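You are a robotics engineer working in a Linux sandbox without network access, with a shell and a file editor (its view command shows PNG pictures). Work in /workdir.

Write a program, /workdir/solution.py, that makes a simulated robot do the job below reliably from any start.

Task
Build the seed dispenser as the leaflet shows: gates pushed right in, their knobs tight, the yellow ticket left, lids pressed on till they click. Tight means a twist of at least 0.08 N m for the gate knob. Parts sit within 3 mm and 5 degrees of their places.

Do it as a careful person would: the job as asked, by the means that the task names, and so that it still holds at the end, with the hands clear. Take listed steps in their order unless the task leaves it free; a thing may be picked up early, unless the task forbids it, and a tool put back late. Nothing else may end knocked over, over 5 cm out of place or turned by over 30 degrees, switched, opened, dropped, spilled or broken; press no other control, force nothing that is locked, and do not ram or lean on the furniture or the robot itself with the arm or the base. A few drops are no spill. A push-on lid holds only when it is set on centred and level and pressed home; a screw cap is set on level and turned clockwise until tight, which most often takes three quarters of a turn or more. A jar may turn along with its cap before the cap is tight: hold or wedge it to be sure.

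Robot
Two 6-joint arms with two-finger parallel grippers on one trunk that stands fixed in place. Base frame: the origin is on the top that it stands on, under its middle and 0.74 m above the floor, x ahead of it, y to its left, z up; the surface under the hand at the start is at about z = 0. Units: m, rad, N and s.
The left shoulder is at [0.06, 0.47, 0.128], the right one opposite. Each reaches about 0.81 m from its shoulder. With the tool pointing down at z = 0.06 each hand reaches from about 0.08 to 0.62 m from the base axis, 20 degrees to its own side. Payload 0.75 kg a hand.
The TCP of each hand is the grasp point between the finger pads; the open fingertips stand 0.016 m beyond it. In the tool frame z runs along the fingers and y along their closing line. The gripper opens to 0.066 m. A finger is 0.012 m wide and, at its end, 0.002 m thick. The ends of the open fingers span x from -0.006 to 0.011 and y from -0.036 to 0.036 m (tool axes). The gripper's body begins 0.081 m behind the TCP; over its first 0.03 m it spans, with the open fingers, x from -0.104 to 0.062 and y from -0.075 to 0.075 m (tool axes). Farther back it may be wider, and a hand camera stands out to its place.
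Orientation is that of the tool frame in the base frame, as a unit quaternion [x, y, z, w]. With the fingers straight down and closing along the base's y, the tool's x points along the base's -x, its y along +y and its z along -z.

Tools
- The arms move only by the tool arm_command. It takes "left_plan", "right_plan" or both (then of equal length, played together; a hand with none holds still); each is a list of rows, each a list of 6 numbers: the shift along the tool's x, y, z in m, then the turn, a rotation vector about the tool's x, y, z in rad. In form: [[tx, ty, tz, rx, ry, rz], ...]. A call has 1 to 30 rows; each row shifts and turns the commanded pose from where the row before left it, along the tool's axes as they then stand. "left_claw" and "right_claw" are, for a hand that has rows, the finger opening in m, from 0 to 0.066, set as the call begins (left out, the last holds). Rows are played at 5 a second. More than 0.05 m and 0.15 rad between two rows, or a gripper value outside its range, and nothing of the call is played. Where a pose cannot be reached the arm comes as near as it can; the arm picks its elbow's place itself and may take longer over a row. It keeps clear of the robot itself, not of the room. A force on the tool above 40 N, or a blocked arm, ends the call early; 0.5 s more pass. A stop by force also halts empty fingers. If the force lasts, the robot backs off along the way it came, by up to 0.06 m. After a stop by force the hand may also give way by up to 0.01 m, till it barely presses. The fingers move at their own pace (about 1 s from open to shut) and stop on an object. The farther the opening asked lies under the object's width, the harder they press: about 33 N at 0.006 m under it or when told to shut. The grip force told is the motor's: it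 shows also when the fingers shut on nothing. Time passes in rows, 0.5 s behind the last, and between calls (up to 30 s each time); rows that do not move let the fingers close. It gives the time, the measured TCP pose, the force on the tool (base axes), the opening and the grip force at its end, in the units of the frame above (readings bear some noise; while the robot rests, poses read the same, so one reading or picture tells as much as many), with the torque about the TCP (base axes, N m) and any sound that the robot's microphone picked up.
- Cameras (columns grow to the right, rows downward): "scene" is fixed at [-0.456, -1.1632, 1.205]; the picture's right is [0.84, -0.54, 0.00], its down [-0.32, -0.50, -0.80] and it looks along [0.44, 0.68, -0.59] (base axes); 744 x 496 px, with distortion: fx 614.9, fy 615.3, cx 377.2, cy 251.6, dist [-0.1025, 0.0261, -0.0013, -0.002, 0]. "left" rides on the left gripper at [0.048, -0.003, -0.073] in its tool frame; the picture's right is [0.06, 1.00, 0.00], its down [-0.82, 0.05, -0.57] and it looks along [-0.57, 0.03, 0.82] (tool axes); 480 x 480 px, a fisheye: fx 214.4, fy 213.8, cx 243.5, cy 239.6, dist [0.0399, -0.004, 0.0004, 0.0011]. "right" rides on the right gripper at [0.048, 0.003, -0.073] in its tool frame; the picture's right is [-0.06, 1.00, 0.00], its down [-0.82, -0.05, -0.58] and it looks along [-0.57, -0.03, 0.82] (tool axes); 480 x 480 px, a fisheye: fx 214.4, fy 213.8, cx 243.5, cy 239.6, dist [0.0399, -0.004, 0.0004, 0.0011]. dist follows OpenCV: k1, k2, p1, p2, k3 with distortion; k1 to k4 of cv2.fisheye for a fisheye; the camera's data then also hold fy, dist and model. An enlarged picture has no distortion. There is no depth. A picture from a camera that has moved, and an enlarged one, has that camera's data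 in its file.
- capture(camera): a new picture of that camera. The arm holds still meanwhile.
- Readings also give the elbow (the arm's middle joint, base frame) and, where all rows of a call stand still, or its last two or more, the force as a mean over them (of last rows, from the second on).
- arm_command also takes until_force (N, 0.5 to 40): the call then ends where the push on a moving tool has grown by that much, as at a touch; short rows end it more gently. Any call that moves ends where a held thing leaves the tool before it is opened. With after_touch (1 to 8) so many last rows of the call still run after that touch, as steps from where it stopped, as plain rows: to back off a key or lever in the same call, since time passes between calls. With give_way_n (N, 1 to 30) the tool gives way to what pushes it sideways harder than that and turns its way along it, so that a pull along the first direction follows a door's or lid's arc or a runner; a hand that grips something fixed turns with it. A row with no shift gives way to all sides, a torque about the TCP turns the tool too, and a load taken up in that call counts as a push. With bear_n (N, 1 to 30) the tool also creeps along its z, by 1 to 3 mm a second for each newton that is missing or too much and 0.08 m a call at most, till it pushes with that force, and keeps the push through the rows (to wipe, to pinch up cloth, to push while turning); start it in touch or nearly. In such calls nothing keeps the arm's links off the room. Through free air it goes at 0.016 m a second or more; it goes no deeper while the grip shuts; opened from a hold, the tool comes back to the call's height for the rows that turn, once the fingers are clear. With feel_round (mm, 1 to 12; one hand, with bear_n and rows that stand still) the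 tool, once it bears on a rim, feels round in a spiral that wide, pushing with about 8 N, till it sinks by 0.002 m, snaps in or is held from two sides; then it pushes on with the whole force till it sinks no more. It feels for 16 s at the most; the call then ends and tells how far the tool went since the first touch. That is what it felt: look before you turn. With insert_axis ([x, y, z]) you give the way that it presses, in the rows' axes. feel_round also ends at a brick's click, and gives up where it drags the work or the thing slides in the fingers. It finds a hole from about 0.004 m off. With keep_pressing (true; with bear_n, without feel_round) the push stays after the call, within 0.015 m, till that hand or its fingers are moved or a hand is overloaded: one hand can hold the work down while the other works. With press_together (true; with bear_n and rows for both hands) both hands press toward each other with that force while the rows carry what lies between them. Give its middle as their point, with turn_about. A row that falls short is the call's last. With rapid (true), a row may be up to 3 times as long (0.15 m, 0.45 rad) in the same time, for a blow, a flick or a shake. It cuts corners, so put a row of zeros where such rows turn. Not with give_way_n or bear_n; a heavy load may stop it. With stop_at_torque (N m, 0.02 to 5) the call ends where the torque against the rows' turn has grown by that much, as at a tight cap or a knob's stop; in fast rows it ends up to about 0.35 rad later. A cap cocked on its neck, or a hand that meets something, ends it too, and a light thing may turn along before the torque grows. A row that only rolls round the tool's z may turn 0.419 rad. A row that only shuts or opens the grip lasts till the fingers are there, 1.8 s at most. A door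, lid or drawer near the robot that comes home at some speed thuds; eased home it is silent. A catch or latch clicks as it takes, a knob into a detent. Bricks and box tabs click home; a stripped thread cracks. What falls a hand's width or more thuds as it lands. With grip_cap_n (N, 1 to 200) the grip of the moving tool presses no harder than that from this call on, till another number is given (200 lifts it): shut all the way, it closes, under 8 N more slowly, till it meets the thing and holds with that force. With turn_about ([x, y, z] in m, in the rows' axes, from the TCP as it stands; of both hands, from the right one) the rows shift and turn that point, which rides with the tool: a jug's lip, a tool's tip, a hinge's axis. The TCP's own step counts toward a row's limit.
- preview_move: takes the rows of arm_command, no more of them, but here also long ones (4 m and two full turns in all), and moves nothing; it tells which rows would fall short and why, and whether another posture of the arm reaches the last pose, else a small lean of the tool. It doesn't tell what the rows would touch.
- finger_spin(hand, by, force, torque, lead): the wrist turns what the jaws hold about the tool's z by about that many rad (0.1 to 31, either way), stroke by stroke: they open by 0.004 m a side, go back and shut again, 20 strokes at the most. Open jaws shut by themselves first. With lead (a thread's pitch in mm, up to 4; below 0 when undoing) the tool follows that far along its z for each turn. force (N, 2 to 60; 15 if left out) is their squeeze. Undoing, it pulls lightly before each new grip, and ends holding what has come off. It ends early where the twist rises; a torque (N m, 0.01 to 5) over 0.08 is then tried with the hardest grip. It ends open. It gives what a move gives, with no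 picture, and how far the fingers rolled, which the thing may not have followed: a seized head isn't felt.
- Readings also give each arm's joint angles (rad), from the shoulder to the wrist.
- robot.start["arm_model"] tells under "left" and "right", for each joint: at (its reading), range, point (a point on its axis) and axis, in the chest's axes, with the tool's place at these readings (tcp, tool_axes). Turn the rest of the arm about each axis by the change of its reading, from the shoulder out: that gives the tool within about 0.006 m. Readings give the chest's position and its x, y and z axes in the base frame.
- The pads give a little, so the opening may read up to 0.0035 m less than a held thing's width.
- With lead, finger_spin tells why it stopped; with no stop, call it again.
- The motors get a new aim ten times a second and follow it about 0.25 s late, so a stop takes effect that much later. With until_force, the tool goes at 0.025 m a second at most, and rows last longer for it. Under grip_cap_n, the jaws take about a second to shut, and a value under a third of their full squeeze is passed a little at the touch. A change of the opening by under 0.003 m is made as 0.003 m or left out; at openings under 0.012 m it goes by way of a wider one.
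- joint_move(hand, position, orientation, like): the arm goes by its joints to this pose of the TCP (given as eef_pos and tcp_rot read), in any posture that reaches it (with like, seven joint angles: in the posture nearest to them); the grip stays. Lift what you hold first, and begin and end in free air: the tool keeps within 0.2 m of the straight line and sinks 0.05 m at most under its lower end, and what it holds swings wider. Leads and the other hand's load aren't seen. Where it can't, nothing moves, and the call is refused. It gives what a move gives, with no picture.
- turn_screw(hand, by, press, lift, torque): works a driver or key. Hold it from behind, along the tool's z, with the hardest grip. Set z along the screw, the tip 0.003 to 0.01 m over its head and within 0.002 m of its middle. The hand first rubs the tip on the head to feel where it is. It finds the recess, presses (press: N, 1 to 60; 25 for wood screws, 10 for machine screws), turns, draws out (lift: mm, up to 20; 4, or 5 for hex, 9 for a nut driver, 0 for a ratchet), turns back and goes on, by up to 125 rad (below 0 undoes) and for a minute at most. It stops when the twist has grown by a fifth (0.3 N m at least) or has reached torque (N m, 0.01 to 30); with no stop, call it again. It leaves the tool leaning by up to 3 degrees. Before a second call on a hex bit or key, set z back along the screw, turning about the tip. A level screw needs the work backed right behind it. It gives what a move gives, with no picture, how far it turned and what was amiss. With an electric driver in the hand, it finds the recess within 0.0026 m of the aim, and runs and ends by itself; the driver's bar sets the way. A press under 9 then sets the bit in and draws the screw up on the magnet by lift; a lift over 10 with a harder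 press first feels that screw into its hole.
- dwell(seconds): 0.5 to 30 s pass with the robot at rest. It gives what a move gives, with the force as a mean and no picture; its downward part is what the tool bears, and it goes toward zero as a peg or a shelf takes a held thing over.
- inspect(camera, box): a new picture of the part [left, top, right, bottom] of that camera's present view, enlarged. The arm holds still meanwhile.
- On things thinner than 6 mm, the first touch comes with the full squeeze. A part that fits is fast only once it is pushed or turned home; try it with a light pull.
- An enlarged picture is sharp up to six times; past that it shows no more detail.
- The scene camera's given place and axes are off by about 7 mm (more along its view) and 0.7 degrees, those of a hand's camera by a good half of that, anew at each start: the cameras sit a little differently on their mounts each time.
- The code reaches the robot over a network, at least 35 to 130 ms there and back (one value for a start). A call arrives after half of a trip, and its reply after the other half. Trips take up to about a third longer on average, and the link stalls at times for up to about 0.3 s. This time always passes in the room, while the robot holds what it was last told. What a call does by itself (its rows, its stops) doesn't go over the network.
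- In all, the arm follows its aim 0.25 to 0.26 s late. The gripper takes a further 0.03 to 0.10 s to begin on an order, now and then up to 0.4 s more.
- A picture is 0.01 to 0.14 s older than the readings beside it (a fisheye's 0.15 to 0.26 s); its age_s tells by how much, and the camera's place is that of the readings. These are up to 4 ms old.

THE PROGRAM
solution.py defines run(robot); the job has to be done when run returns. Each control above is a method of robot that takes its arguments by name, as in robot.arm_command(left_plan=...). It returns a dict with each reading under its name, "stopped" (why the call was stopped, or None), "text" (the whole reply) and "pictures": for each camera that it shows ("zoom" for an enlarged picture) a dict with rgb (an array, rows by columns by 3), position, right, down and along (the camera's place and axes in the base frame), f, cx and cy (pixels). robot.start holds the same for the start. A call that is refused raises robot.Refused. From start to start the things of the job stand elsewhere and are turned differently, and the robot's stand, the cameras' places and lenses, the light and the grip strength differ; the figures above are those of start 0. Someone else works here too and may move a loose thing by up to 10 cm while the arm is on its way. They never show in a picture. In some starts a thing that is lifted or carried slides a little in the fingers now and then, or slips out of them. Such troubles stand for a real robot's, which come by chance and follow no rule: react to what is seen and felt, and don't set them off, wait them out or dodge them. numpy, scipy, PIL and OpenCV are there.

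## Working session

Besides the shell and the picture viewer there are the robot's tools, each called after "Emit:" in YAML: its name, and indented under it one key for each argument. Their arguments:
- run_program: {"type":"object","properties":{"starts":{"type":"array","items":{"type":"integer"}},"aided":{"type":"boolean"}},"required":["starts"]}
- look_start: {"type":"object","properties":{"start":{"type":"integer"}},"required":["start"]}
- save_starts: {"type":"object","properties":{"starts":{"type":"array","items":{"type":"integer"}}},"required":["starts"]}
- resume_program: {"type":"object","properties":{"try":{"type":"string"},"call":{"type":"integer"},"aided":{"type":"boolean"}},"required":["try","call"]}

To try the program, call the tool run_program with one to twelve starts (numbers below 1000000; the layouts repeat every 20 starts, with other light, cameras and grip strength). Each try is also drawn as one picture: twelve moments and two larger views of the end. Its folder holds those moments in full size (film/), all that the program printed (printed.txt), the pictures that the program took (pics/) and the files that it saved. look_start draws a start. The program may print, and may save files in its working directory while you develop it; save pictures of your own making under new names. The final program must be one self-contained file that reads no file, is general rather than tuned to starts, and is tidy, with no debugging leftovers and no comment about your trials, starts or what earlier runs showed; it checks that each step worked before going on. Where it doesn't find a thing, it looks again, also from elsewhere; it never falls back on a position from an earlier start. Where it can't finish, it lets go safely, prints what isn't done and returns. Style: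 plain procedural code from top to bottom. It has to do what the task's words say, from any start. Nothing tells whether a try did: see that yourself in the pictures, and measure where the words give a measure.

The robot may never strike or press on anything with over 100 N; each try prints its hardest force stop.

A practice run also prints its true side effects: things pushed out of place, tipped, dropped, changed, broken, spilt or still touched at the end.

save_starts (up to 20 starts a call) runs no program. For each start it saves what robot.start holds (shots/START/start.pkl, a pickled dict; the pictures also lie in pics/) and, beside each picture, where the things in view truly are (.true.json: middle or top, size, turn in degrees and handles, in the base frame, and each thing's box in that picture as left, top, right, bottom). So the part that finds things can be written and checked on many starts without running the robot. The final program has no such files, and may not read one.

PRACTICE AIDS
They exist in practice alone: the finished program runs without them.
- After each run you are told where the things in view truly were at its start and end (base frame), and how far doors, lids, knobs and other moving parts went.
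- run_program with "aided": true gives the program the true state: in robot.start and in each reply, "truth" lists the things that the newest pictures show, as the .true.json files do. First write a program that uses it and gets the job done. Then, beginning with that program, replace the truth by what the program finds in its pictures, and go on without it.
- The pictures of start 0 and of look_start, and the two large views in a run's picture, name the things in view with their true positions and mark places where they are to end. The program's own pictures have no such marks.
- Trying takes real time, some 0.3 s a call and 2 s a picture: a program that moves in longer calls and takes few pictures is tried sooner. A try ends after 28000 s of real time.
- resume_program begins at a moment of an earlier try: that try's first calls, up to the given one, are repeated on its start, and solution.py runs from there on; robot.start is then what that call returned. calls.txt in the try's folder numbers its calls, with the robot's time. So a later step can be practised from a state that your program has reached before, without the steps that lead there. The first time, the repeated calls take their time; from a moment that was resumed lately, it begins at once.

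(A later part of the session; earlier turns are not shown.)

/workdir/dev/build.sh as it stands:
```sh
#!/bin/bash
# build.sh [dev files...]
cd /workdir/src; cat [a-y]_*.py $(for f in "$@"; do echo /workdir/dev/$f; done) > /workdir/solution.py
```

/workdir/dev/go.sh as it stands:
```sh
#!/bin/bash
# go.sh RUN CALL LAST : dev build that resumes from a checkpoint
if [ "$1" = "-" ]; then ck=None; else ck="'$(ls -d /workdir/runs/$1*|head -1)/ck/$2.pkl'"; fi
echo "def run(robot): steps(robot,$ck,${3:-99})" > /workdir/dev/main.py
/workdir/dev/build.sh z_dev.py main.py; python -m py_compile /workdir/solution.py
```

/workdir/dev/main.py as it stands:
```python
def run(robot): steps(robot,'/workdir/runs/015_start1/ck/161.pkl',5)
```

```bash
cd /workdir && cat src/g_look.py src/h_find.py src/i_plan.py
```

```text
# ---------------------------------------------------------------- looking

GOOD_MATCH = 0.35


def fisheye_pixels(hand, rays):
    lens = state.lens[hand]
    K = np.array([[lens["f"], 0, lens["cx"]], [0, lens["fy"], lens["cy"]], [0, 0, 1]])
    return cv2.fisheye.distortPoints(np.array([rays], float), K, np.array(lens["dist"], float))[0]


def photograph(hand, points, margin=0.06):
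    """An enlarged picture that shows these points."""
    let_drift()
    X = carry(inv(where(hand + " camera")), points)
    rays = (X[:, :2] / X[:, 2:].clip(0.02)).clip(-1.9, 1.9)
    middle = (rays.min(0) + rays.max(0)) / 2
    half = np.maximum((rays.max(0) - rays.min(0)) / 2 + margin, 0.12)
    a, b, c, d = fisheye_pixels(hand, middle + half * [(-1, -1), (1, -1), (-1, 1), (1, 1)])
    window = np.clip([max(a[0], c[0]), max(a[1], b[1]), min(b[0], d[0]), min(c[1], d[1])], [0, 0, 20, 20], [460, 460, 480, 480])
    window[2:] = np.maximum(window[2:], window[:2] + 20)
    view = prepare(state.robot.inspect(camera=hand, box=[int(round(v)) for v in window])["pictures"]["zoom"])
    view["hand"] = hand
    return view


def outline_of(names):
    return np.vstack([carry(where(name), corners_of(MODELS[kind_of(name)])) for name in names])


def in_the_way(eye, model, T, bodies):
    """Those of the bodies that may hide some of a model from the eye."""
    target = carry(T, middle_of(model)) - eye
    distance = np.linalg.norm(target)
    kept = []
    for other, U in bodies:
        centre = carry(U, middle_of(other)) - eye
        along = np.clip(centre @ target / distance ** 2, 0, 1)
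        if np.linalg.norm(centre - along * target) < radius_of(other) + along * radius_of(model):
            kept.append((other, U))
    return kept


def blockers_for(view, model, T, but):
    hand = view["hand"]
    bodies = thing_bodies(but) + arm_bodies(hand)[:2] + arm_bodies(other_hand(hand))
    return in_the_way(where(hand + " camera")[:3, 3], model, T, bodies)


def body_of(names):
    """One model of several things, in the frame of the first."""
    if len(names) == 1:
        return MODELS[kind_of(names[0])]
    back = inv(where(names[0]))
    return merge([(MODELS[kind_of(name)], back @ where(name)) for name in names])


def fit_in(view, model, T, cov, blockers):
    found = fit([dict(view, eye=where(view["hand"] + " camera"))], model, T, cov, blockers)
    information = np.linalg.inv(found["cov"]) - np.linalg.inv(cov)
    return dict(found, information=information, slope=np.linalg.solve(cov, untwist(inv(T) @ found["pose"])))


def accept(view, name, found, floor, centre):
    """Updates the beliefs by a fit, which is trusted to no better than the covariance floor about a point of the model."""
    change = untwist(inv(where(name)) @ found["pose"])
    about = adjoint(pose(*centre))
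    soften = np.linalg.inv(np.eye(6) + found["information"] @ (about @ floor @ about.T + np.diag(0.05 * change) ** 2))
    absorb(relative(name, view["hand"] + " camera")[0], soften @ found["information"],
           soften @ (found["information"] @ change + found["slope"]))


def guesses(view, model, around, reach, turns, cov, but):
    """Fits of a model that lies level somewhere around a pose, the best first."""
    eye = where(view["hand"] + " camera")
    fits = []
    for T in sweep(dict(view, eye=eye), model, around, reach, turns, step=min(0.004, max(0.002, radius_of(model) / 14))):
        blockers = blockers_for(view, model, T, but)
        fits.append(fit_in(view, model, T, cov, blockers))
        fits[-1]["share"] = fits[-1]["count"] / max(1, (~hidden(model["points"], carry(inv(T), eye[:3, 3]), model["opaque"])).sum())
    return sorted(fits, key=lambda f: -f["match"] * min(1, f["share"] / 0.6))


def sense(view, names, floor=spread(0.2, 0.2)):
    """Fits things, taken as one body, near where they are believed to be. Tells how well they match, or
    None if too little of them is in view."""
    model, T = body_of(names), where(names[0])
    cov = 1.5 * relative(names[0], view["hand"] + " camera")[1] + spread(0.3, 0.2)
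    doubt = np.sqrt(cov[0, 0] + cov[1, 1])
    if doubt > 0.012 and state.parent[names[0]] is None:
        narrowed = np.linalg.inv(np.linalg.inv(cov) + np.linalg.inv(spread((4, 4, 1000), (90, 90, 3))))
        found = (guesses(view, model, T, min(0.08, 2.5 * doubt), 8, narrowed, names) + [{"count": 0}])[0]
    else:
        found = fit_in(view, model, T, cov, blockers_for(view, model, T, names))
    if found["count"] < 20:
        return None
    if found["match"] > GOOD_MATCH:
        accept(view, names[0], found, floor, middle_of(model))
    return found["match"]


def calibrate_fingers(hand):
    """Finds where the camera truly sits on the hand, by the fingers that it sees."""
    for opening in (0.066, 0.03):
        set_claw(hand, opening)
        model, name = finger_creases(opening_of(hand)), hand + " fingers"
        view = photograph(hand, carry(where(name), model["points"]))
        for attempt in range(2):
            cov = relative(name, hand + " camera")[1] + spread(0.3, 0.2)
            found = fit_in(view, model, where(name), cov, ())
            if found["match"] > GOOD_MATCH:
                accept(view, name, found, spread(0.15, 0.15), (0, 0, 0))
    set_claw(hand, 0.066)


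def viewpoints(hand, target, distance, tilt):
    """Reachable tool poses from which the hand's camera looks at a point past the fingers, the handiest first."""
    obstacles, found = obstacles_for(hand), []
    ahead = np.degrees(np.arctan2(*(target - SHOULDER[hand])[1::-1]))
    for lean in (0, 15, 30, 45, 60, 75):
        for aside in (0, -25, 25, -50, 50, -75, 75):
            T = pointing(*target, ahead + aside, lean) @ pose(-0.045, 0, 0.073 - distance)
            q = joints_to(hand, T)
            if q is not None and q[2] > 0.6 and arm_clearance(hand, q, obstacles, enough=0.03) > 0.025:
                found.append((abs(lean - tilt) + 0.3 * abs(aside), T))
    return [T for _, T in sorted(found, key=lambda f: f[0])]


# ---------------------------------------------------------------- finding the parts

# Where the search for each kind begins (x, y, yaw), and how far it is likely turned from that.
SEARCH = {"foot": (0.40, 0.12, 0, 15), "pan": (0.38, 0.32, 95, 45), "bracket": (0.18, 0.31, 0, 45),
          "grid": (0.57, 0.29, 0, 45), "block": (0.46, 0.45, 0, 45), "gate": (0.24, 0.14, 0, 45),
          "spout": (0.35, -0.09, 0, 40), "hopper": (0.46, -0.08, 0, 35), "rack": (0.42, -0.25, 0, 40),
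          "lid": (0.22, -0.05, 0, 45), "knob": (0.2, -0.17, 0, 15)}
ON_TABLE = spread((30, 30, 0.2), (0.1, 0.1, 15))


def level(T, z=0.0):
    return pose(T[0, 3], T[1, 3], z, yaw_of(T))


def with_contents(name):
    return [other for other in state.things if other == name] + \
           [other for other in state.things if other != name and carried_by(other, name)]


def anchor(view, but=(), most=3):
    """Corrects the arm's errors by the known things that fill most of a picture."""
    back, shown = inv(where(view["hand"] + " camera")), []
    for name in state.things:
        if state.parent[name] is None and name not in but:
            model = MODELS[kind_of(name)]
            X = carry(back @ where(name), model["points"])
            uv = project(view, X)
            inside = (X[:, 2] > 0.02) & (uv > 0).all(1) & (uv < 480).all(1)
            if inside.mean() > 0.6:
                shown.append((inside.mean() * radius_of(model), name))
    for _, name in sorted(shown, reverse=True)[:most]:
        sense(view, with_contents(name), spread(0.4, 0.3))


def overlaps(model, T, but):
    """Whether a model at T would stand where a known thing stands."""
    points = carry(T, model["points"])
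    for name in state.things:
        if name not in but and state.parent[name] is None:
            other, local = MODELS[kind_of(name)], carry(inv(where(name)), points)
            if ((local > other["low"] + 0.004) & (local < other["high"] - 0.004))[:, :2].all(1).mean() > 0.1:
                return True
    return False


def nearer_hand(point):
    return "left" if point[1] > 0.02 else "right"


def look_over(centre, reach, height, attempt=0, hand=None):
    """A picture of a square of the table."""
    hand = hand or nearer_hand(centre)
    target = np.array([centre[0], centre[1], 0.3 * height])
    poses = viewpoints(hand, target, min(0.36, 2.2 * reach + 0.7 * height), 10 + 25 * (attempt % 2))
    if not poses:
        park(other_hand(hand))
        poses = viewpoints(hand, target, 0.3, 30)
    if not poses:
        return None
    travel(hand, poses[min(2 * attempt, len(poses) - 1)], claw=None if held_in(hand) else 0.066)
    return photograph(hand, np.array(slab(centre[0], centre[1], 2 * reach, 2 * reach, 0, 0.3 * height)), 0.0)


def enter(name, T):
    """Adds a thing that stands on the table, and what it holds, to the known things."""
    believe(name, None, level(T), ON_TABLE)
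    if name not in state.things:
        state.things.append(name)
        for inner, U in CONTENTS.get(name, ()):
            believe(inner, name, U, spread((0.5, 0.5, 0.3), (1.2, 1.2, 0.5)))
            state.things.append(inner)


def search(names, around, turns, attempt=0):
    """Looks for things of one kind near a pose, and tells which of them it didn't find."""
    kind, names, reach = kind_of(names[0]), list(names), 0.12
    inner = [(MODELS[kind_of(n)], U) for n, U in CONTENTS.get(kind, ()) if n not in state.things or state.parent[n] == kind]
    model = merge([(MODELS[kind], np.eye(4))] + inner)
    view = look_over(around[:3, 3], reach + 0.5 * radius_of(MODELS[kind]), model["high"][2], attempt)
    if view is None:
        return names
    ignored = [other for name in names for other in with_contents(name)]
    anchor(view, ignored)
    believe("probe", None, around, spread(0.01, 0.01))
    doubt = np.sqrt(np.diag(relative("probe", view["hand"] + " camera")[1]))
    cov = spread((3, 3, 0.7 + doubt[2] / MM), (0.3 + doubt[3] / DEG, 0.3 + doubt[4] / DEG, 3))
    for found in guesses(view, model, around, reach, turns, cov, ignored):
        if not names or found["match"] < GOOD_MATCH or overlaps(model, found["pose"], ignored):
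            continue
        close = photograph(view["hand"], carry(found["pose"], corners_of(model)))
        again = fit_in(close, model, found["pose"], cov, blockers_for(close, model, found["pose"], ignored))
        if again["match"] > GOOD_MATCH + 0.05:
            name = names.pop(0)
            enter(name, again["pose"])
            accept(close, name, again, spread(0.4, 0.3), middle_of(model))
            ignored = [other for other in ignored if other not in with_contents(name)]
    return names


def find(names, around, turns):
    """Searches outward from a pose until these things of one kind are found."""
    shifts = [(0, 0), (0, 0)] + sorted(((i * 0.17, j * 0.17) for i in range(-3, 4) for j in range(-5, 6) if i or j),
                                       key=np.linalg.norm)
    for attempt, shift in enumerate(shifts):
        T = pose(*shift) @ around
        if 0.05 < T[0, 3] < 0.72 and abs(T[1, 3] - 0.08) < 0.55 or not any(shift):
            names = search(names, T, turns if attempt == 0 else min(90, 2 * turns), attempt if attempt < 2 else 0)
        if not names:
            return
    raise Trouble("can't find the " + kind_of(names[0]))


def survey():
    """Calibrates both hands and finds every part."""
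    state.parked = {hand: False for hand in HANDS}
    state.unknown = [(build_model([box(100, 750, -380, 380, 0, 125), box(270, 750, 380, 620, 0, 125)], spacing=500), np.eye(4))]
    for hand in HANDS:
        park(hand)
        calibrate_fingers(hand)
    for kind, (x, y, yaw, turns) in SEARCH.items():
        if kind == "spout":
            park("left")
            view = look_over(where("foot")[:3, 3] - [0.05, 0, 0], 0.17, 0.03, hand="right")
            if view is not None:
                anchor(view)
        names = [kind + " 1", kind + " 2"] if kind in ("gate", "spout", "hopper", "lid", "knob") else [kind]
        find(names, pose(x, y, 0, yaw), turns)
    state.unknown = []


# ---------------------------------------------------------------- the leaflet, and how to hold each part

# The steps in their order: the kind of part and its side (1 left, -1 right, 0 middle).
LEAFLET = [("panel", -1), ("panel", 1), ("pan", 0), ("grid", 0), ("bracket", 0)] + \
          [(kind, side) for kind in ("spout", "gate", "knob", "hopper", "pane", "ticket", "lid") for side in (-1, 1)]

# For each kind: what takes it, its place in that (mm), how deep it goes in (mm) and how hard it is pressed home (N).
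SEATS = {"panel": ("foot", (0, 84, 12), 24, 12), "pan": ("foot", (0, 0, 12), 5, 2), "grid": ("pan", (0, 0, 2), 16, 3),
         "bracket": ("foot", (0, 0, 96), 28, 15), "spout": ("bracket", (0, 45, -4), 36, 10),
         "gate": ("spout", (-22, 0, 39.6), 65, 10), "knob": ("gate", (-36, 0, 17), 10, 3),
         "hopper": ("spout", (0, 0, 49), 15, 12), "pane": ("hopper", (-22, 0, 40), 67, 0),
         "ticket": ("hopper", (-42.6, 0, 90.5), 13.5, 2), "lid": ("hopper", (0, 0, 108.5), 6.5, 25)}

# Where the pads may pinch each kind (x, y, z in mm), the hand's yaw there, the width held and the opening before.
GRIPS = {"panel": [(0, 0, 98, 0, 12, 30)],
         "pan": [(-48.9, 0, 12.5, -90, 2.2, 18), (48.9, 0, 12.5, -90, 2.2, 18)],
         "grid": [(0, 0, 8, 0, 46.4, 58), (-18, 0, 8, 0, 46.4, 58)],
         "bracket": [(0, 0, 23, 0, 52.6, 66)],
         "spout": [(0, 0, 57, 0, 49, 66), (0, 0, 57, -90, 49, 66)],
         "gate": [(-36, 0, 11, 0, 15.7, 30)],
         "knob": [(4, 0, 12, 0, 25, 42)],
         "hopper": [(0, 0, 103, 0, 58, 66)],
         "pane": [(0, 2, 57, -90, 3, 13)],
         "ticket": [(0, 4, 38, -90, 3, 16)],
         "lid": [(0, 0, 17, 0, 6.9, 24)]}
# The flat parts are passed from hand to hand, and the giver holds them low on one side.
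GIVING_GRIPS = {"pane": [(0, -19, 38, 90, 3, 16)], "ticket": [(0, -16, 22, 90, 3, 16)]}
PINCH = pose(-0.004, 0, -0.011)
SAME_WHEN_TURNED = {"panel": 180, "pan": 180, "grid": 180, "pane": 180, "lid": 180, "knob": 30}


def seat_for(kind, side):
    holder, (x, y, z), depth, force = SEATS[kind]
    return SimpleNamespace(holder=state.mounted.get((holder, side)) or state.mounted[holder, 0],
                           pose=pose(x * MM, side * y * MM, z * MM), depth=depth * MM, force=force,
                           drop=0.021 if kind == "pane" else 0.0, approach=0.135 if kind in ("pan", "grid") else depth * MM + 0.02,
                           out=np.array([-1, 0, 0] if kind == "gate" else [0, 0, 1]))


def short_of(seat, distance):
    """A part's pose when it still has that far to go into its seat."""
    return where(seat.holder) @ pose(*seat.out * distance) @ seat.pose


def grips_of(kind, places=GRIPS):
    """The ways to hold a kind of part, each with the tool's pose in the part's frame."""
    grips = []
    for rank, (x, y, z, yaw, width, opening) in enumerate(places[kind]):
        for flip in (0,) if kind == "knob" else (0, 180):
            for tilt in (0,) if kind == "knob" else (0, 10, 20, 30, 40, 50) if places is GRIPS else (50, 60):
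                height = z + 2.2 * np.sin(2 * tilt * DEG)
                grips.append(SimpleNamespace(tool=pointing(x * MM, y * MM, height * MM, yaw + flip, tilt) @ PINCH,
                                             width=width * MM, opening=opening * MM, cost=rank / 2 + (tilt / 25) ** 2))
    return grips


def turns_of(kind):
    return [pose(yaw=yaw) for yaw in range(0, 360, SAME_WHEN_TURNED.get(kind, 360))]


def strain(hand, poses, opening, obstacles, margin=0.007):
    """How awkward it is for the empty hand to work at some tool poses; infinite where it can't."""
    joints = [joints_to(hand, T) for T in poses]
    if any(q is None for q in joints):
        return np.inf
    worst = 0.0
    for T, q in zip(poses, joints):
        bodies = hand_bodies(T, opening)
        fingers, rest = clearance(bodies[:2], obstacles), clearance(bodies[2:] + link_bodies(hand, q), obstacles)
        if fingers < 0.001 or rest < margin:
            return np.inf
        worst = max(worst, 12 * max(0, 1.0 - q[2]) ** 2 + 100 * (0.02 - rest) + 300 * max(0, 0.004 - fingers)
                    + 0.1 * q[5] ** 2 + 6 * max(0, 0.7 - q[4]) ** 2 + 6 * max(0, abs(q[5]) - 2.4) ** 2)
    return worst


def strain_at(hand, T, grip, obstacles):
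    """The strain of taking or leaving a part that stands at T."""
    return strain(hand, [T @ grip.tool, backed(T @ grip.tool, 0.025), backed(T @ grip.tool, 0.06),
                         raised(T @ grip.tool, 0.03)], grip.opening, obstacles)


def mounting_grips(hand, kind, seat):
    """The grips with which a hand can put a part into its seat, each with its cost."""
    obstacles, usable = obstacles_for(hand, other_arm=False), []
    for grip in grips_of(kind):
        poses = [short_of(seat, d) @ grip.tool for d in (seat.drop, seat.depth, seat.approach)]
        cost = grip.cost + strain(hand, poses + [backed(poses[0], 0.04)], grip.opening, obstacles, 0.002)
        if cost < np.inf:
            usable.append((cost, grip))
    return usable


def best_take(hand, kind, T, grips, obstacles):
    """The cheapest way to take a part that stands at T: its cost, the grip, and the turn that leaves the part the same."""
    best = (np.inf, None, None)
    for cost, grip in sorted(grips, key=lambda g: g[0]):
        for turned in turns_of(kind) if cost < best[0] else ():
            total = cost + strain_at(hand, T @ turned, grip, obstacles)
            if total < best[0]:
                best = (total, grip, turned)
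    return best


def free_places(name):
    """Poses on the table, between the arms, where a part could stand clear of all else; the handiest first."""
    model, obstacles = MODELS[kind_of(name)], obstacles_for("left", [name], other_arm=False)
    places = [pose(x, y, 0, yaw) for x in np.arange(0.14, 0.5, 0.025) for y in np.arange(-0.15, 0.4, 0.025) for yaw in (0, 30, -30, 60)]
    middle = np.array([0.27, 0.03]) if where(name)[1, 3] < 0.1 else np.array([0.33, 0.35])
    for T in sorted(places, key=lambda T: np.linalg.norm(T[:2, 3] - middle) + abs(yaw_of(T)) / 1500):
        if clearance([(model, T)], obstacles, floor=False) > 0.012:
            yield T


def best_move(name, mounting):
    """The cheapest way for either hand to set a part down where the left hand can take it for mounting."""
    kind, best = kind_of(name), (np.inf,)
    obstacles = obstacles_for("left", [name], other_arm=False)
    takes = [(grip.cost + strain_at(hand, where(name) @ turned, grip, obstacles), hand, grip, turned)
             for hand in HANDS for grip in grips_of(kind) for turned in turns_of(kind)]
    takes = sorted((take for take in takes if take[0] < np.inf), key=lambda take: take[0])[:8]
    for count, T in enumerate(free_places(name)):
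        if count > 25 and best[0] < 3 + count / 15 or count > 400:
            break
        later = best_take("left", kind, T, mounting, obstacles)[0] - min(cost for cost, _ in mounting)
        for cost, hand, grip, turned in takes:
            if cost + later < best[0]:
                best = min(best, (cost + later + strain_at(hand, T, grip, obstacles), hand, grip, turned, T), key=lambda b: b[0])
    return best


def best_meeting(name, mounting):
    """Where the right hand should hold out a flat part, and the grip with which the left hand takes it there."""
    best, giving = (np.inf,), state.grip["right"]
    room = obstacles_for("right", other_arm=False)
    for x, y, z, roll in product((0.27, 0.22), (0.0, -0.06), (0.18, 0.24), (0, -15, 15)):
        T = pose(x, y, z, roll=roll)
        tool = T @ inv(state.value[name])
        cost = strain("right", [tool, backed(tool, 0.05)], giving.opening, room)
        if cost < best[0]:
            obstacles = obstacles_for("left", [name], other_arm=False, extra=hand_bodies(tool, giving.opening))
            for more, grip in mounting:
                total = cost + more + strain("left", [backed(T @ grip.tool, d) for d in (0, 0.06)], grip.opening, obstacles)
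                best = min(best, (total, tool, grip), key=lambda b: b[0])
    return best
```

```bash
cd /workdir && cat src/j_take.py src/k_fit.py dev/z_dev.py dev/mock.py dev/plan_test.py dev/ov.sh dev/sub.py
```

```text
# ---------------------------------------------------------------- taking and leaving parts

JUST_TAKEN = spread((1.5, 0.3, 1.5), (1, 2, 1))
SLIDING = spread((1, 0.1, 1), (0.3, 1.2, 0.3))
NUDGED = spread((0.7, 0.7, 0.01), (0.01, 0.01, 0.4))


def about_pinch(name, cov):
    """A covariance about the pinch point, in the tool's axes, told in the axes of the held part."""
    A = adjoint(inv(PINCH @ state.value[name]))
    return A @ cov @ A.T


def standing_on(name):
    """The thing on the table that carries a part, or the part itself."""
    return name if state.parent[name] in (None,) + HANDS else standing_on(state.parent[name])


def look_at_loose(hand, name):
    """Learns the exact place of a part that is to be taken."""
    base = standing_on(name)
    if state.parent[base] is None:
        loosen(base, NUDGED)
    view = photograph(hand, outline_of(with_contents(base)), 0.1)
    match = sense(view, with_contents(base))
    if not match or match < GOOD_MATCH:
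        raise Trouble("the %s is not where it was" % kind_of(name))
    if base != name:
        sense(view, [name])


def look_at_held(view, name):
    return sense(view, [name], spread(0.2, 0.25))


def check_held(hand, name):
    match = look_at_held(photograph(hand, outline_of([name])), name)
    if not match or match < GOOD_MATCH:
        raise Trouble("the %s is not in the hand" % kind_of(name))


def close_on(hand, name, grip, turned):
    """Shuts the fingers on a part, which they draw to their middle and turn their way."""
    set_claw(hand, 0.0)
    if not -0.005 < opening_of(hand) - grip.width < 0.003:
        raise Trouble("the fingers missed the " + kind_of(name))
    off = untwist(PINCH @ inv(where(hand)) @ where(name) @ turned @ grip.tool @ inv(PINCH)) * [1, 0, 1, 0, 1, 0]
    state.value[name] = inv(PINCH) @ twist(off) @ PINCH @ inv(grip.tool)
    believe(name, hand, state.value[name], about_pinch(name, JUST_TAKEN))
    state.grip[hand] = grip


def grasp(hand, name, grip, turned):
    """Goes to a part, looking again on the way, and shuts the fingers on it."""
    def goal(distance):
        return backed(where(name) @ turned @ grip.tool, distance)

    travel(hand, goal(0.06), claw=grip.opening)
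    look_at_loose(hand, name)
    glide(hand, goal(0.03), rest=2)
    look_at_loose(hand, name)
    nudge(hand, goal(0.024))
    nudge(hand, goal(0.019))
    glide(hand, goal(0.003), 0.006)
    steer(hand, goal(0), within=1.2, tries=3)
    close_on(hand, name, grip, turned)


def take(hand, name, grip, turned):
    """Picks a loose part up and lifts it clear."""
    park(other_hand(hand))
    grasp(hand, name, grip, turned)
    glide(hand, raised(where(hand), 0.04), 0.008, rest=2)
    check_held(hand, name)


def relax(hand):
    """Takes the push off the arm, so that it doesn't spring when the fingers open."""
    send(hand, [state.q[hand]], 0.006)


def withdraw(hand):
    set_claw(hand, state.grip[hand].opening)
    glide(hand, backed(where(hand), 0.045), 0.009, rest=2)


def put_down(hand, name, T):
    """Stands a held part on the table."""
    travel(hand, raised(T, 0.03) @ inv(state.value[name]))
    loosen(name, about_pinch(name, SLIDING))
    check_held(hand, name)
    glide(hand, raised(T, 0.004) @ inv(state.value[name]), 0.006)
    for height in (0.001, -0.0015):
        nudge(hand, raised(T, height) @ inv(state.value[name]))
    relax(hand)
    believe(name, None, level(where(name)), spread((2, 2, 0.2), (0.1, 0.1, 2)))
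    withdraw(hand)
    look_at_loose(hand, name)


def hand_over(name, mounting):
    """The right hand draws a flat part from its rack and passes it to the left hand."""
    kind = kind_of(name)
    giving = [(grip.cost, grip) for grip in grips_of(kind, GIVING_GRIPS)]
    _, grip, turned = best_take("right", kind, where(name), giving, obstacles_for("right", other_arm=False))
    if grip is None:
        raise Trouble("no hand can take the " + kind)
    take("right", name, grip, turned)
    meeting = best_meeting(name, mounting)
    if meeting[0] == np.inf:
        raise Trouble("the hands can't meet")
    travel("right", meeting[1])
    loosen(name, about_pinch(name, SLIDING))
    check_held("right", name)
    grasp("left", name, meeting[2], np.eye(4))
    withdraw("right")
    check_held("left", name)


def fetch(names, seat):
    """Gets one of some like parts into the left hand, held so that it can be mounted. Tells which it is."""
    kind = kind_of(names[0])
    mounting = mounting_grips("left", kind, seat)
    if not mounting:
        raise Trouble("the %s's seat is out of reach" % kind)
    if kind in GIVING_GRIPS:
        hand_over(names[0], mounting)
        return names[0]
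    for moves in range(3):
        obstacles = obstacles_for("left", other_arm=False)
        (cost, grip, turned), name = min(((best_take("left", kind, where(n), mounting, obstacles), n) for n in names),
                                         key=lambda take: take[0][0])
        if cost < min(cost for cost, _ in mounting) + 2 + 2 * moves:
            take("left", name, grip, turned)
            return name
        move, other = min(((best_move(n, mounting), n) for n in names), key=lambda move: move[0][0])
        if move[0] < np.inf:
            take(move[1], other, move[2], move[3])
            put_down(move[1], other, move[4])
    raise Trouble("no hand can take the " + kind)


# ---------------------------------------------------------------- fitting a held part into its seat

STIFFNESS = 1400.0


def tool_for(name, seat, distance):
    return short_of(seat, distance) @ inv(state.value[name])


def offset_from(name, seat):
    """How far a part is from its seat: the distance still to go, the shift aside, and the turn."""
    d = untwist(inv(short_of(seat, 0)) @ where(name))
    return d[:3] @ seat.out, d[:3] - (d[:3] @ seat.out) * seat.out, d[3:]


def shown_share(eye, model, T, bodies):
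    points = carry(T, some_points(model))
    clear = ~hidden(some_points(model), carry(inv(T), eye), model["opaque"])
    count = clear.sum()
    for other, U in in_the_way(eye, model, T, bodies):
        clear &= ~hidden(carry(inv(U), points), carry(inv(U), eye), other["opaque"])
    return clear.sum() / max(1, count)


def watch(hand, name, seat):
    """Takes the idle hand to where its camera shows a part go into its seat."""
    worker, model = other_hand(hand), MODELS[kind_of(name)]
    working = [reach_for(worker, tool_for(name, seat, d)) for d in (seat.depth + 0.005, 0.02)]
    busy = [body for q in working for body in hand_bodies(true_tool(worker, q), 0.066) + link_bodies(worker, q)]
    obstacles = obstacles_for(hand, extra=busy)
    T = short_of(seat, seat.depth)
    target = carry(T, middle_of(model) * [1, 1, 0.5])
    choices = []
    for yaw in range(0, 121, 15):
        for tilt in (40, 55, 70, 85):
            for distance in (0.18, 0.24, 0.3):
                tool = pointing(*target, yaw_of(T) + (yaw if hand == "right" else -yaw), tilt) @ pose(-0.045, 0, 0.073 - distance)
                q = joints_to(hand, tool)
                if q is not None and q[2] > 0.6:
                    choices.append((abs(yaw - 50) / 150 + abs(tilt - 62) / 150 + distance, q, tool))
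    usable = []
    for cost, q, tool in choices:
        if arm_clearance(hand, q, obstacles, 0.066, 0.03) > 0.024:
            eye = carry(tool, state.value[hand + " camera"][:3, 3])
            cost -= shown_share(eye, model, T, thing_bodies([name]) + busy[:3])
            cost -= shown_share(eye, MODELS[kind_of(seat.holder)], where(seat.holder), thing_bodies([name, seat.holder]))
            usable.append((cost, q, tool))
    for _, q, tool in sorted(usable, key=lambda c: c[0])[:6]:
        if find_path(hand, q) is not None:
            return travel(hand, tool, claw=0.066)


def look_at_joint(name, seat):
    """Looks at a part and its seat with both cameras. Tells how well the part matched."""
    built = [thing for thing in with_contents("foot") if thing != name]
    near = [seat.holder] + [thing for thing in with_contents(seat.holder) if thing not in (name, seat.holder)]
    matches = [0.0]
    for hand in HANDS:
        if not state.parked[hand]:
            view = photograph(hand, outline_of([name] + near))
            sense(view, built)
            if seat.holder != "foot":
                sense(view, near)
            matches.append(look_at_held(view, name) or 0.0)
    return max(matches)


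def tip_of(name, seat):
    """The middle of the end of a held part that goes in first, in the tool frame."""
    return carry(state.value[name], np.where(seat.out < 0, MODELS[kind_of(name)]["high"], 0))


def line_up(hand, name, seat):
    """Brings a held part's tip to just before the mouth of its seat, by the pictures."""
    loosen("foot", NUDGED)
    loosen(name, about_pinch(name, SLIDING))
    if look_at_joint(name, seat) < GOOD_MATCH:
        raise Trouble("the %s is not in the hand" % kind_of(name))
    glide(hand, tool_for(name, seat, seat.depth + 0.013), 0.006)
    nudge(hand, tool_for(name, seat, seat.depth + 0.009), tip_of(name, seat))
    look_at_joint(name, seat)


def advance(hand, name, seat, distance, aside=(0, 0, 0)):
    """A short move to that far from the seat, but never back."""
    distance = min(distance, offset_from(name, seat)[0])
    nudge(hand, short_of(seat, distance) @ pose(*aside) @ inv(state.value[name]), tip_of(name, seat))


def enter_mouth(hand, name, seat):
    """Leads the tip into the mouth. Tells whether it went in."""
    for height in (0.006, 0.004, 0.002, 0, -0.002, -0.004):
        advance(hand, name, seat, seat.depth + height)
    return offset_from(name, seat)[0] < seat.depth - 0.0022


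def press(hand, seat, force):
    way = -where(seat.holder)[:3, :3] @ seat.out
    send(hand, [joints_for(hand, pose(*way * force / STIFFNESS) @ tool_at(hand, state.aim[hand]))], 0.003, rest=1)


def mount(kind, side):
    seat, hand = seat_for(kind, side), "left"
    names = [name for name in state.things if kind_of(name) == kind and name not in state.mounted.values()]
    name = fetch(["ticket 1" if side > 0 else "ticket 2"] if kind == "ticket" else names, seat)
    install(hand, name, seat)
    state.mounted[kind, side] = name


def install(hand, name, seat):
    travel(hand, tool_for(name, seat, seat.approach))
    if seat.approach > seat.depth + 0.03:
        look_at_joint(name, seat)
        steer(hand, tool_for(name, seat, seat.approach - 0.005), within=2)
        glide(hand, tool_for(name, seat, seat.depth + 0.027), 0.008)
    watch(other_hand(hand), name, seat)
    for attempt in range(4):
        line_up(hand, name, seat)
        if enter_mouth(hand, name, seat):
            break
        relax(hand)
        look_at_joint(name, seat)
        glide(hand, tool_for(name, seat, seat.depth + 0.02), 0.006, rest=2)
    else:
        raise Trouble("the %s won't go in" % kind_of(name))
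    glide(hand, tool_for(name, seat, seat.drop), 0.004)
    if seat.force:
        press(hand, seat, seat.force)
    relax(hand)
    believe(name, seat.holder, inv(where(seat.holder)) @ where(name) @ pose(0, 0, -seat.drop), spread(1.5, 1.2))
    withdraw(hand)
    look_at_joint(name, seat)
    to_go, aside, skewed = offset_from(name, seat)
    if abs(to_go) > 0.002 or np.linalg.norm(aside) > 0.0025 or np.linalg.norm(skewed) > 3 * DEG:
        raise Trouble("the %s is not in its place" % kind_of(name))
    believe(name, seat.holder, seat.pose, spread(0.4, 0.4))


# ================================================================ dev instrumentation
import time, pickle, os, traceback
from PIL import Image
np.set_printoptions(precision=2,suppress=True,linewidth=200)
DEV=SimpleNamespace(calls=0,shots=[],t0=time.time(),cpu0=time.process_time(),moves=[],n=0,verbose=False)
U6=np.array([1e3,1e3,1e3,1/DEG,1/DEG,1/DEG])
class Counted:
    def __init__(s,r): s.r=r; s.start=r.start; s.Refused=r.Refused
    def __getattr__(s,k):
        f=getattr(s.r,k)
        def g(**a):
            DEV.calls+=1; r=f(**a)
            if k!='inspect':
                extra=[l for l in r['text'].split('\n') if not l.startswith(('clock','left_','right_','chest','left joints','right joints','truth'))]
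                if extra: log('   >',k,' | '.join(extra)[:400])
            return r
        return g
def log(*a): print('[%d %.0fs]'%(DEV.calls,state.reply['clock'] if hasattr(state,'reply') else 0),*a,flush=True)
def show(T): return np.r_[T[:3,3]*1e3,Rotation.from_matrix(T[:3,:3]).as_euler('ZYX',degrees=True)[::-1]]
def draw(view,model,T,label,prior=None):
    im=(255*(view['rgb']/255.)**.75).astype(np.uint8)[::-1,::-1].copy()
    C=where(view['hand']+' camera') if 'eye0' not in view else view['eye0']
    for P,col in ((prior,(0,255,255)),(T,(255,0,0))):
        if P is None: continue
        s=sight(view,model,inv(C)@P)
        for x,y in np.round(479-s['uv']).astype(int)[::1 if P is T else 4]: im[y,x]=col
    cv2.putText(im,label,(3,14),0,.45,(255,0,255),1)
    DEV.n+=1;os.makedirs('ov',exist_ok=True);Image.fromarray(im).save('ov/%04d_%d.jpg'%(DEV.n,DEV.calls),quality=92)
_accept=accept
def accept(view,name,found,floor,centre):
    d=untwist(inv(where(name))@found['pose']);sd=np.sqrt(np.diag(relative(name,view['hand']+' camera')[1]))
    log('  accept #%d'%DEV.n,view['hand'][0],name,'m=%.2f n=%d'%(found['match'],found['count']),'d',(d*U6).round(1),'sd',(sd*U6).round(1))
    _accept(view,name,found,floor,centre)
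_sense=sense
def sense(view,names,*a,**k):
    DEV.last=None;m=_sense(view,names,*a,**k)
    if m is None or m<=GOOD_MATCH: log('  NO MATCH #%d'%DEV.n,view['hand'][0],names,m)
    return m
_fit_in=fit_in
def fit_in(view,model,T,cov,blockers):
    f=_fit_in(view,model,T,cov,blockers)
    if not getattr(DEV,'quiet',0): draw(view,model,f['pose'],'%d %s m=%.2f n=%d'%(DEV.n+1,view['hand'],f['match'],f['count']),T)
    return f
_guesses=guesses
def guesses(view,model,*a):
    DEV.quiet=1;r=_guesses(view,model,*a);DEV.quiet=0
    log('  guesses',['%.2f/%.1f@%d,%d,%d'%(f['match'],f['share'],*show(f['pose'])[[0,1,5]]) for f in r])
    if r: draw(view,model,r[0]['pose'],'%d sweep %.2f'%(DEV.n+1,r[0]['match']))
    return r
_send=send
def send(hand,path,*a,**k):
    q0=state.q[hand];_send(hand,path,*a,**k)
    if DEV.verbose:
        s=DEV.verbose
        if state.parent[s[0]]==hand: o=offset_from(*s);log('    mv go %.1f aside %s turn %s F %s M %s e %s op %.1f'%(o[0]*1e3,(o[1]*1e3).round(1),(o[2]/DEG).round(1),state.reply[hand+'_force'],state.reply[hand+'_moment'],((state.aim[hand]-state.q[hand])/DEG).round(1),opening_of(hand)*1e3))
    DEV.moves.append((DEV.calls,hand,q0,state.q[hand],state.aim[hand],state.reply[hand+'_force'],state.reply[hand+'_moment']))
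def report():
    for n in state.slot:
        if n=='probe': continue
        v=state.value[n];sd=np.sqrt(np.diag(state.cov)[state.slot[n]])
        if v.ndim==1: print('  ',n.ljust(14),v/DEG,sd/DEG)
        else: print('  ',n.ljust(14),str(state.parent[n]).ljust(9),show(v).round(1),(sd*U6).round(1))
def checkpoint(tag):
    os.makedirs('ck',exist_ok=True)
    pickle.dump({k:v for k,v in vars(state).items() if k!='robot'},open('ck/%d.pkl'%DEV.calls,'wb'))
    log('CHECKPOINT',tag,'call',DEV.calls,'real %.0f cpu %.0f'%(time.time()-DEV.t0,time.process_time()-DEV.cpu0))
def restore(robot,path):
    vars(state).update(pickle.load(open(path,'rb')));state.robot=robot
    for k,v in dict(way={h:np.zeros(6) for h in HANDS},unsure=set(),grip={}).items(): vars(state).setdefault(k,v)
    if not state.mounted: state.mounted={('foot',0):'foot'}
    DEV.calls=int(os.path.basename(path)[:-4]);note(robot.start)
def finish():
    pickle.dump(DEV.moves,open('moves.pkl','wb'));log('END real %.0f cpu %.0f'%(time.time()-DEV.t0,time.process_time()-DEV.cpu0))
def wrap(fname,before=None,after=None):
    f=globals()[fname]
    def g(*a,**k):
        if before: before(*a,**k)
        r=f(*a,**k)
        if after: after(r,*a,**k)
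        return r
    globals()[fname]=g
def gdesc(g):
    T=g.tool@inv(PINCH);return 'grip %s yaw %d tilt %d'%((T[:3,3]*1e3).round(),round(np.degrees(np.arctan2(T[1,1],T[0,1]))-90+180)%360-180,round(np.degrees(np.arccos(-T[2,2]))))
def osum(name,seat):
    o=offset_from(name,seat);return 'go %.1f aside %s turn %s'%(o[0]*1e3,(o[1]*1e3).round(1),(o[2]/DEG).round(1))
wrap('grasp',lambda h,n,g,t:log('GRASP',h,n,gdesc(g),show(where(n)).round()),lambda r,h,n,g,t:log('  opening %.1f'%(opening_of(h)*1e3),'grip',state.reply[h+'_gripper_force']))
wrap('check_held',None,lambda r,h,n:log('  in hand',show(PINCH@state.value[n]@state.grip[h].tool@inv(PINCH)).round(1)))
wrap('put_down',lambda h,n,T:log('PUT',h,n,show(T).round()))
def _inst(h,n,s): DEV.verbose=(n,s);checkpoint('holding '+n)
wrap('install',_inst)
wrap('look_at_joint',None,lambda r,n,s:log('  LOOK',n,'m=%.2f'%r,osum(n,s)))
wrap('enter_mouth',None,lambda r,h,n,s:log('ENTER',n,r,osum(n,s)))
wrap('mount',lambda k,s:log('STEP',k,s),lambda r,k,s:checkpoint('done %s %d'%(k,s)))
def steps(robot,ck,last=99):
    robot=Counted(robot)
    try:
        if ck: restore(robot,ck)
        else: start_beliefs(robot);refresh();survey();checkpoint('survey')
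        for kind,side in LEAFLET[:last]:
            if (kind,side) in state.mounted: continue
            if held_in('left'):
                n=held_in('left')[0];install('left',n,seat_for(kind,side));state.mounted[kind,side]=n;checkpoint('done')
            else: mount(kind,side)
    except Exception: traceback.print_exc()
    finish()
# kinematic stand-in for the robot, to test the planning offline
import sys,pickle,json,traceback,time
sys.path.insert(0,'/workdir')
import numpy as np
import solution as S
from solution import *
class Mock:
    class Refused(Exception): pass
    def __init__(s,n):
        s.start=pickle.load(open('/workdir/shots/%d/start.pkl'%n,'rb'));s.q={h:read_joints(s.start,h) for h in HANDS};s.T={h:tool_at(h,s.q[h]) for h in HANDS};s.o={h:.066 for h in HANDS};s.t=0;s.calls=0;s.pics=0
    def reply(s):
        r={'stopped':None,'text':'','clock':s.t}
        for h in HANDS:
            q=joints_for(h,s.T[h]);q=s.q[h] if q is None else q;s.q[h]=q
            r.update({h+'_joint angles':np.insert(q,2,0),h+'_eef_pos':s.T[h][:3,3],h+'_opening':s.o[h],h+'_force':[0,0,0],h+'_moment':[0,0,0]})
        return r
    def arm_command(s,**a):
        s.calls+=1;s.t+=.6
        for h in HANDS:
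            assert len(a.get(h+'_plan',[]))<=30
            for row in a.get(h+'_plan',[]):
                assert np.linalg.norm(row[:3])<.05 and np.linalg.norm(row[3:])<.15,row
                s.T[h]=s.T[h]@twist(np.array(row));s.t+=.2
            if h+'_claw' in a: s.o[h]=a[h+'_claw']
        return s.reply()
    def inspect(s,camera,box):
        s.pics+=1;assert box[2]>box[0] and box[3]>box[1]
        return {'pictures':{'zoom':dict(rgb=np.full((480,480,3),100,np.uint8),f=400,cx=240,cy=400)}}
NAMES={'dispenser foot':'foot','bin bracket':'bracket','spill pan':'pan','spill grid':'grid','side panel':'panel','spout housing':'spout','slide gate':'gate','seed hopper':'hopper','hopper pane':'pane','chia price ticket':'ticket 1','flax price ticket':'ticket 2'}
def setup(n):
    r=Mock(n);start_beliefs(r);refresh();state.parked={h:False for h in HANDS};state.unknown=[]
    tr=json.load(open('/workdir/shots/%d/pics/000_scene.true.json'%n))['things'];by={}
    for t in tr: by.setdefault(NAMES.get(t['name'],t['name']),[]).append(pose(t['centre'][0],t['centre'][1],0,t['yaw']+90))
    for k in('foot','pan','grid','bracket'): enter(k,by[k][0])
    for k,dx in(('spout',.005),('gate',0),('hopper',.0047)):
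        for i,T in enumerate(by[k]): enter('%s %d'%(k,i+1),T@pose(dx))
    T=by['panel'][0].copy();T[:3,3]=(by['panel'][0][:3,3]+by['panel'][1][:3,3])/2;enter('block',T)
    enter('rack',by['ticket 1'][0]@pose(.06))
    g=min(by['gate'],key=lambda T:T[1,3])[:3,3]
    for i in(1,2): enter('lid %d'%i,pose(g[0]-.03,g[1]-.02-.08*i,0,0));enter('knob %d'%i,pose(g[0]-.05+.05*i-.05,g[1]-.27,0,0))
    for h in HANDS: park(h)
    return r
def mount_now(name,kind,side,seat):
    believe(name,seat.holder,seat.pose,spread(.3,.3));state.mounted[kind,side]=name
def from_ck(path,n=1):
    r=Mock(n);vars(state).update(pickle.load(open(path,'rb')));state.robot=r
    for h in HANDS: r.q[h]=state.aim[h];r.T[h]=tool_at(h,state.aim[h]);r.o[h]=opening_of(h)
    refresh();return r
def show(T): return np.r_[T[:3,3]*1e3,Rotation.from_matrix(T[:3,:3]).as_euler('ZYX',degrees=True)[::-1]].round(1)
import sys;sys.path.insert(0,'/workdir/dev')
from mock import *
S.sense=lambda *a,**k:.8
oc=S.close_on
def co(h,n,g,t): state.robot.o[h]=g.width;sc=S.set_claw;S.set_claw=lambda h,o:sc(h,g.width);oc(h,n,g,t);S.set_claw=sc;out.append('%s:%s'%(h[0],n))
S.close_on=co
S.press=lambda *a:None
S.slack=lambda h,c:np.zeros(6)
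pd=S.put_down
def p(h,n,T): out.append('@%d,%d,%d'%tuple(show(T)[[0,1,5]]));pd(h,n,T)
S.put_down=p
lj=S.look_at_joint
def l(n,s):
    if state.parked['right']: out.append('NOWATCH')
    return lj(n,s)
S.look_at_joint=l
for n in map(int,sys.argv[1:]):
    try: r=setup(n)
    except Exception as e: print(n,'setup',repr(e));continue
    out=[];t=time.time()
    try:
        for kind,side in LEAFLET: S.mount(kind,side)
    except Trouble as e: out.append('FAIL %s'%e);traceback.print_exc(limit=-3)
    print(n,'cpu %.0fs sim %.0f calls %d pics %d'%(time.time()-t,r.t,r.calls,r.pics),' '.join(out))
#!/bin/bash
# ov.sh run cols scale n1 n2 ...
r=$(ls -d /workdir/runs/$1*|head -1); c=$2; s=$3; shift 3; rm -f /tmp/a.png
python /workdir/dev/mont.py /tmp/a.png $c $s $(for n in "$@"; do ls $r/ov/$(printf %04d $n)_*; done)
def sub(f,a,b):
    f='/workdir/src/'+f if not f.startswith('/') else f
    s=open(f).read();assert s.count(a)==1,(f,s.count(a),a);open(f,'w').write(s.replace(a,b))
```

```bash
cd /workdir && dev/go.sh 015 148 5 && echo ok
```

```text
ok
```

Emit:
resume_program:
  try: "015_start1"
  call: 148

```text
start 1: the program ran to its end; ended at 286 s after 81 calls; force stops 0; side effects: none; picture: runs/017_start1/film.png
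truly, at the start (base frame, m): dispenser foot middle [0.421, 0.105, 0.018], turned -88.0 degrees; bin bracket middle [0.247, 0.308, 0.024], turned -114.0 degrees; spill pan middle [0.415, 0.282, 0.009], turned 0.0 degrees; spill grid middle [0.6, 0.226, 0.007], turned -109.0 degrees; side panel middle [0.451, 0.434, 0.062], turned -67.0 degrees; spout housing middle [0.361, -0.05, 0.032], turned -80.0 degrees; slide gate middle [0.273, 0.138, 0.014], turned -105.0 degrees; seed hopper middle [0.489, -0.049, 0.058], turned -91.0 degrees; hopper pane middle [0.449, -0.253, 0.037], turned -86.0 degrees; chia price ticket middle [0.37, -0.258, 0.029], turned -86.0 degrees; side panel middle [0.469, 0.39, 0.062], turned -67.0 degrees; spout housing middle [0.367, -0.147, 0.032], turned -98.0 degrees; slide gate middle [0.268, 0.064, 0.014], turned -90.0 degrees; seed hopper middle [0.469, -0.141, 0.058], turned -96.0 degrees; hopper pane middle [0.489, -0.25, 0.037], turned -86.0 degrees; flax price ticket middle [0.41, -0.256, 0.029], turned -86.0 degrees
truly, at the end (base frame, m): dispenser foot middle [0.421, 0.105, 0.018], turned -88.0 degrees; bin bracket middle [0.247, 0.308, 0.024], turned -114.0 degrees; spill pan middle [0.421, 0.104, 0.021], turned 92.0 degrees; spill grid middle [0.421, 0.104, 0.023], turned -88.0 degrees; side panel middle [0.424, 0.021, 0.068], turned -88.0 degrees; spout housing middle [0.361, -0.05, 0.032], turned -80.0 degrees; slide gate middle [0.273, 0.138, 0.014], turned -105.0 degrees; seed hopper middle [0.489, -0.049, 0.058], turned -91.0 degrees; hopper pane middle [0.449, -0.253, 0.037], turned -86.0 degrees; chia price ticket middle [0.37, -0.258, 0.029], turned -86.0 degrees; side panel middle [0.417, 0.189, 0.068], turned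 -88.0 degrees; spout housing middle [0.367, -0.147, 0.032], turned -98.0 degrees; slide gate middle [0.268, 0.064, 0.014], turned -90.0 degrees; seed hopper middle [0.469, -0.141, 0.058], turned -96.0 degrees; hopper pane middle [0.489, -0.25, 0.037], turned -86.0 degrees; flax price ticket middle [0.41, -0.256, 0.029], turned -86.0 degrees
0. ] turn [-0.2 -0.2 -0. ] F [-0.7, 0.6, 1.5] M [0.02, 0.02, 0.02] e [-0.1  0.4  0.1  0.1  0.1  0.2] op 46.8
[218 276s]     mv go 15.9 aside [-0.9  0.9  0. ] turn [0.2 0.  0.1] F [-3.4, 5.4, 0.4] M [-0.05, -0.04, -0.05] e [-0.1  0.2 -0.1  0.2 -0.1 -0.1] op 46.8
[219 277s]     mv go 15.8 aside [-0.8  0.9  0. ] turn [0.2 0.  0.1] F [-3.9, 5.5, -0.6] M [-0.14, -0.03, 0.01] e [-0.1  0.4 -0.5  0.2  0.2 -0.3] op 46.8
[220 278s]     mv go 13.0 aside [-0.1  0.1  0. ] turn [0.4 0.2 0.1] F [-3.8, 4.8, 0.5] M [-0.06, -0.04, 0.0] e [-0.1  0.3 -0.3  0.2 -0.1 -0.3] op 46.8
[221 278s]     mv go 12.7 aside [-0.  0.  0.] turn [0.3 0.2 0.2] F [-2.6, 2.6, -0.2] M [0.05, 0.07, 0.01] e [-0.1  0.2 -0.   0.3 -0.4 -0.3] op 46.8
[221 278s] ENTER grid True go 12.7 aside [-0.  0.  0.] turn [0.3 0.2 0.2]
[222 280s]     mv go 5.0 aside [ 1.  -1.4  0. ] turn [-0.2 -0.   0.2] F [-3.4, 0.7, 7.4] M [0.45, -0.1, 0.15] e [-0.2  0.4  0.7 -0.1 -1.1 -0.2] op 46.8
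[223 281s]     mv go 4.3 aside [ 1.1 -1.5  0. ] turn [-0.3 -0.2  0.1] F [-3.7, 2.1, 9.2] M [0.47, -0.13, 0.13] e [-0.2  0.6  0.7  0.  -1.1 -0.1] op 46.8
[224 282s]     mv go 4.1 aside [ 0.6 -1.1  0. ] turn [-0.1 -0.1  0.1] F [-2.6, 3.4, -0.8] M [-0.11, -0.06, -0.02] e [-0.  -0.   0.   0.  -0.2  0. ] op 46.8
[228 286s]   accept #36 l foot m=0.57 n=1031 d [ 0.3 -0.2  0.  -0.   0.2  0. ] sd [0.3 0.3 0.2 0.2 0.1 0.1]
[228 286s]   accept #37 l pan m=0.76 n=377 d [-0.  -0.1 -0.7 -0.   0.9  0. ] sd [0.2 0.2 0.2 0.2 0.2 0.1]
[228 286s]   accept #38 l grid m=0.59 n=1044 d [-4.1  0.   3.  -0.5 -1.5 -0.2] sd [1.5 1.5 1.5 1.2 1.2 1.2]
[229 286s]   accept #39 r foot m=0.38 n=762 d [ 0.   0.3  0.5 -0.   0.  -0. ] sd [0.3 0.3 0.2 0.1 0.1 0.1]
[229 286s]   accept #40 r pan m=0.72 n=61 d [ 0.6 -0.4  0.3 -0.2 -0.   0.2] sd [0.3 0.2 0.2 0.1 0.1 0.1]
[229 286s]   accept #41 r grid m=0.41 n=910 d [ 0.  -0.2 -0.7  0.6  0.9  0.3] sd [0.4 0.3 0.4 0.4 0.4 0.3]
[229 286s]   LOOK grid m=0.59 go 6.6 aside [-3.4 -1.2  0. ] turn [-0.1 -1.   0.1]
Traceback (most recent call last):
  File "solution.py", line 1725, in steps
    else: mount(kind,side)
          ~~~~~^^^^^^^^^^^
  File "solution.py", line 1700, in g
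    r=f(*a,**k)
  File "solution.py", line 1590, in mount
    install(hand, name, seat)
    ~~~~~~~^^^^^^^^^^^^^^^^^^
  File "solution.py", line 1700, in g
    r=f(*a,**k)
  File "solution.py", line 1619, in install
    raise Trouble("the %s is not in its place" % kind_of(name))
<run_path>.Trouble: the grid is not in its place
[229 286s] END real 181 cpu 6
```

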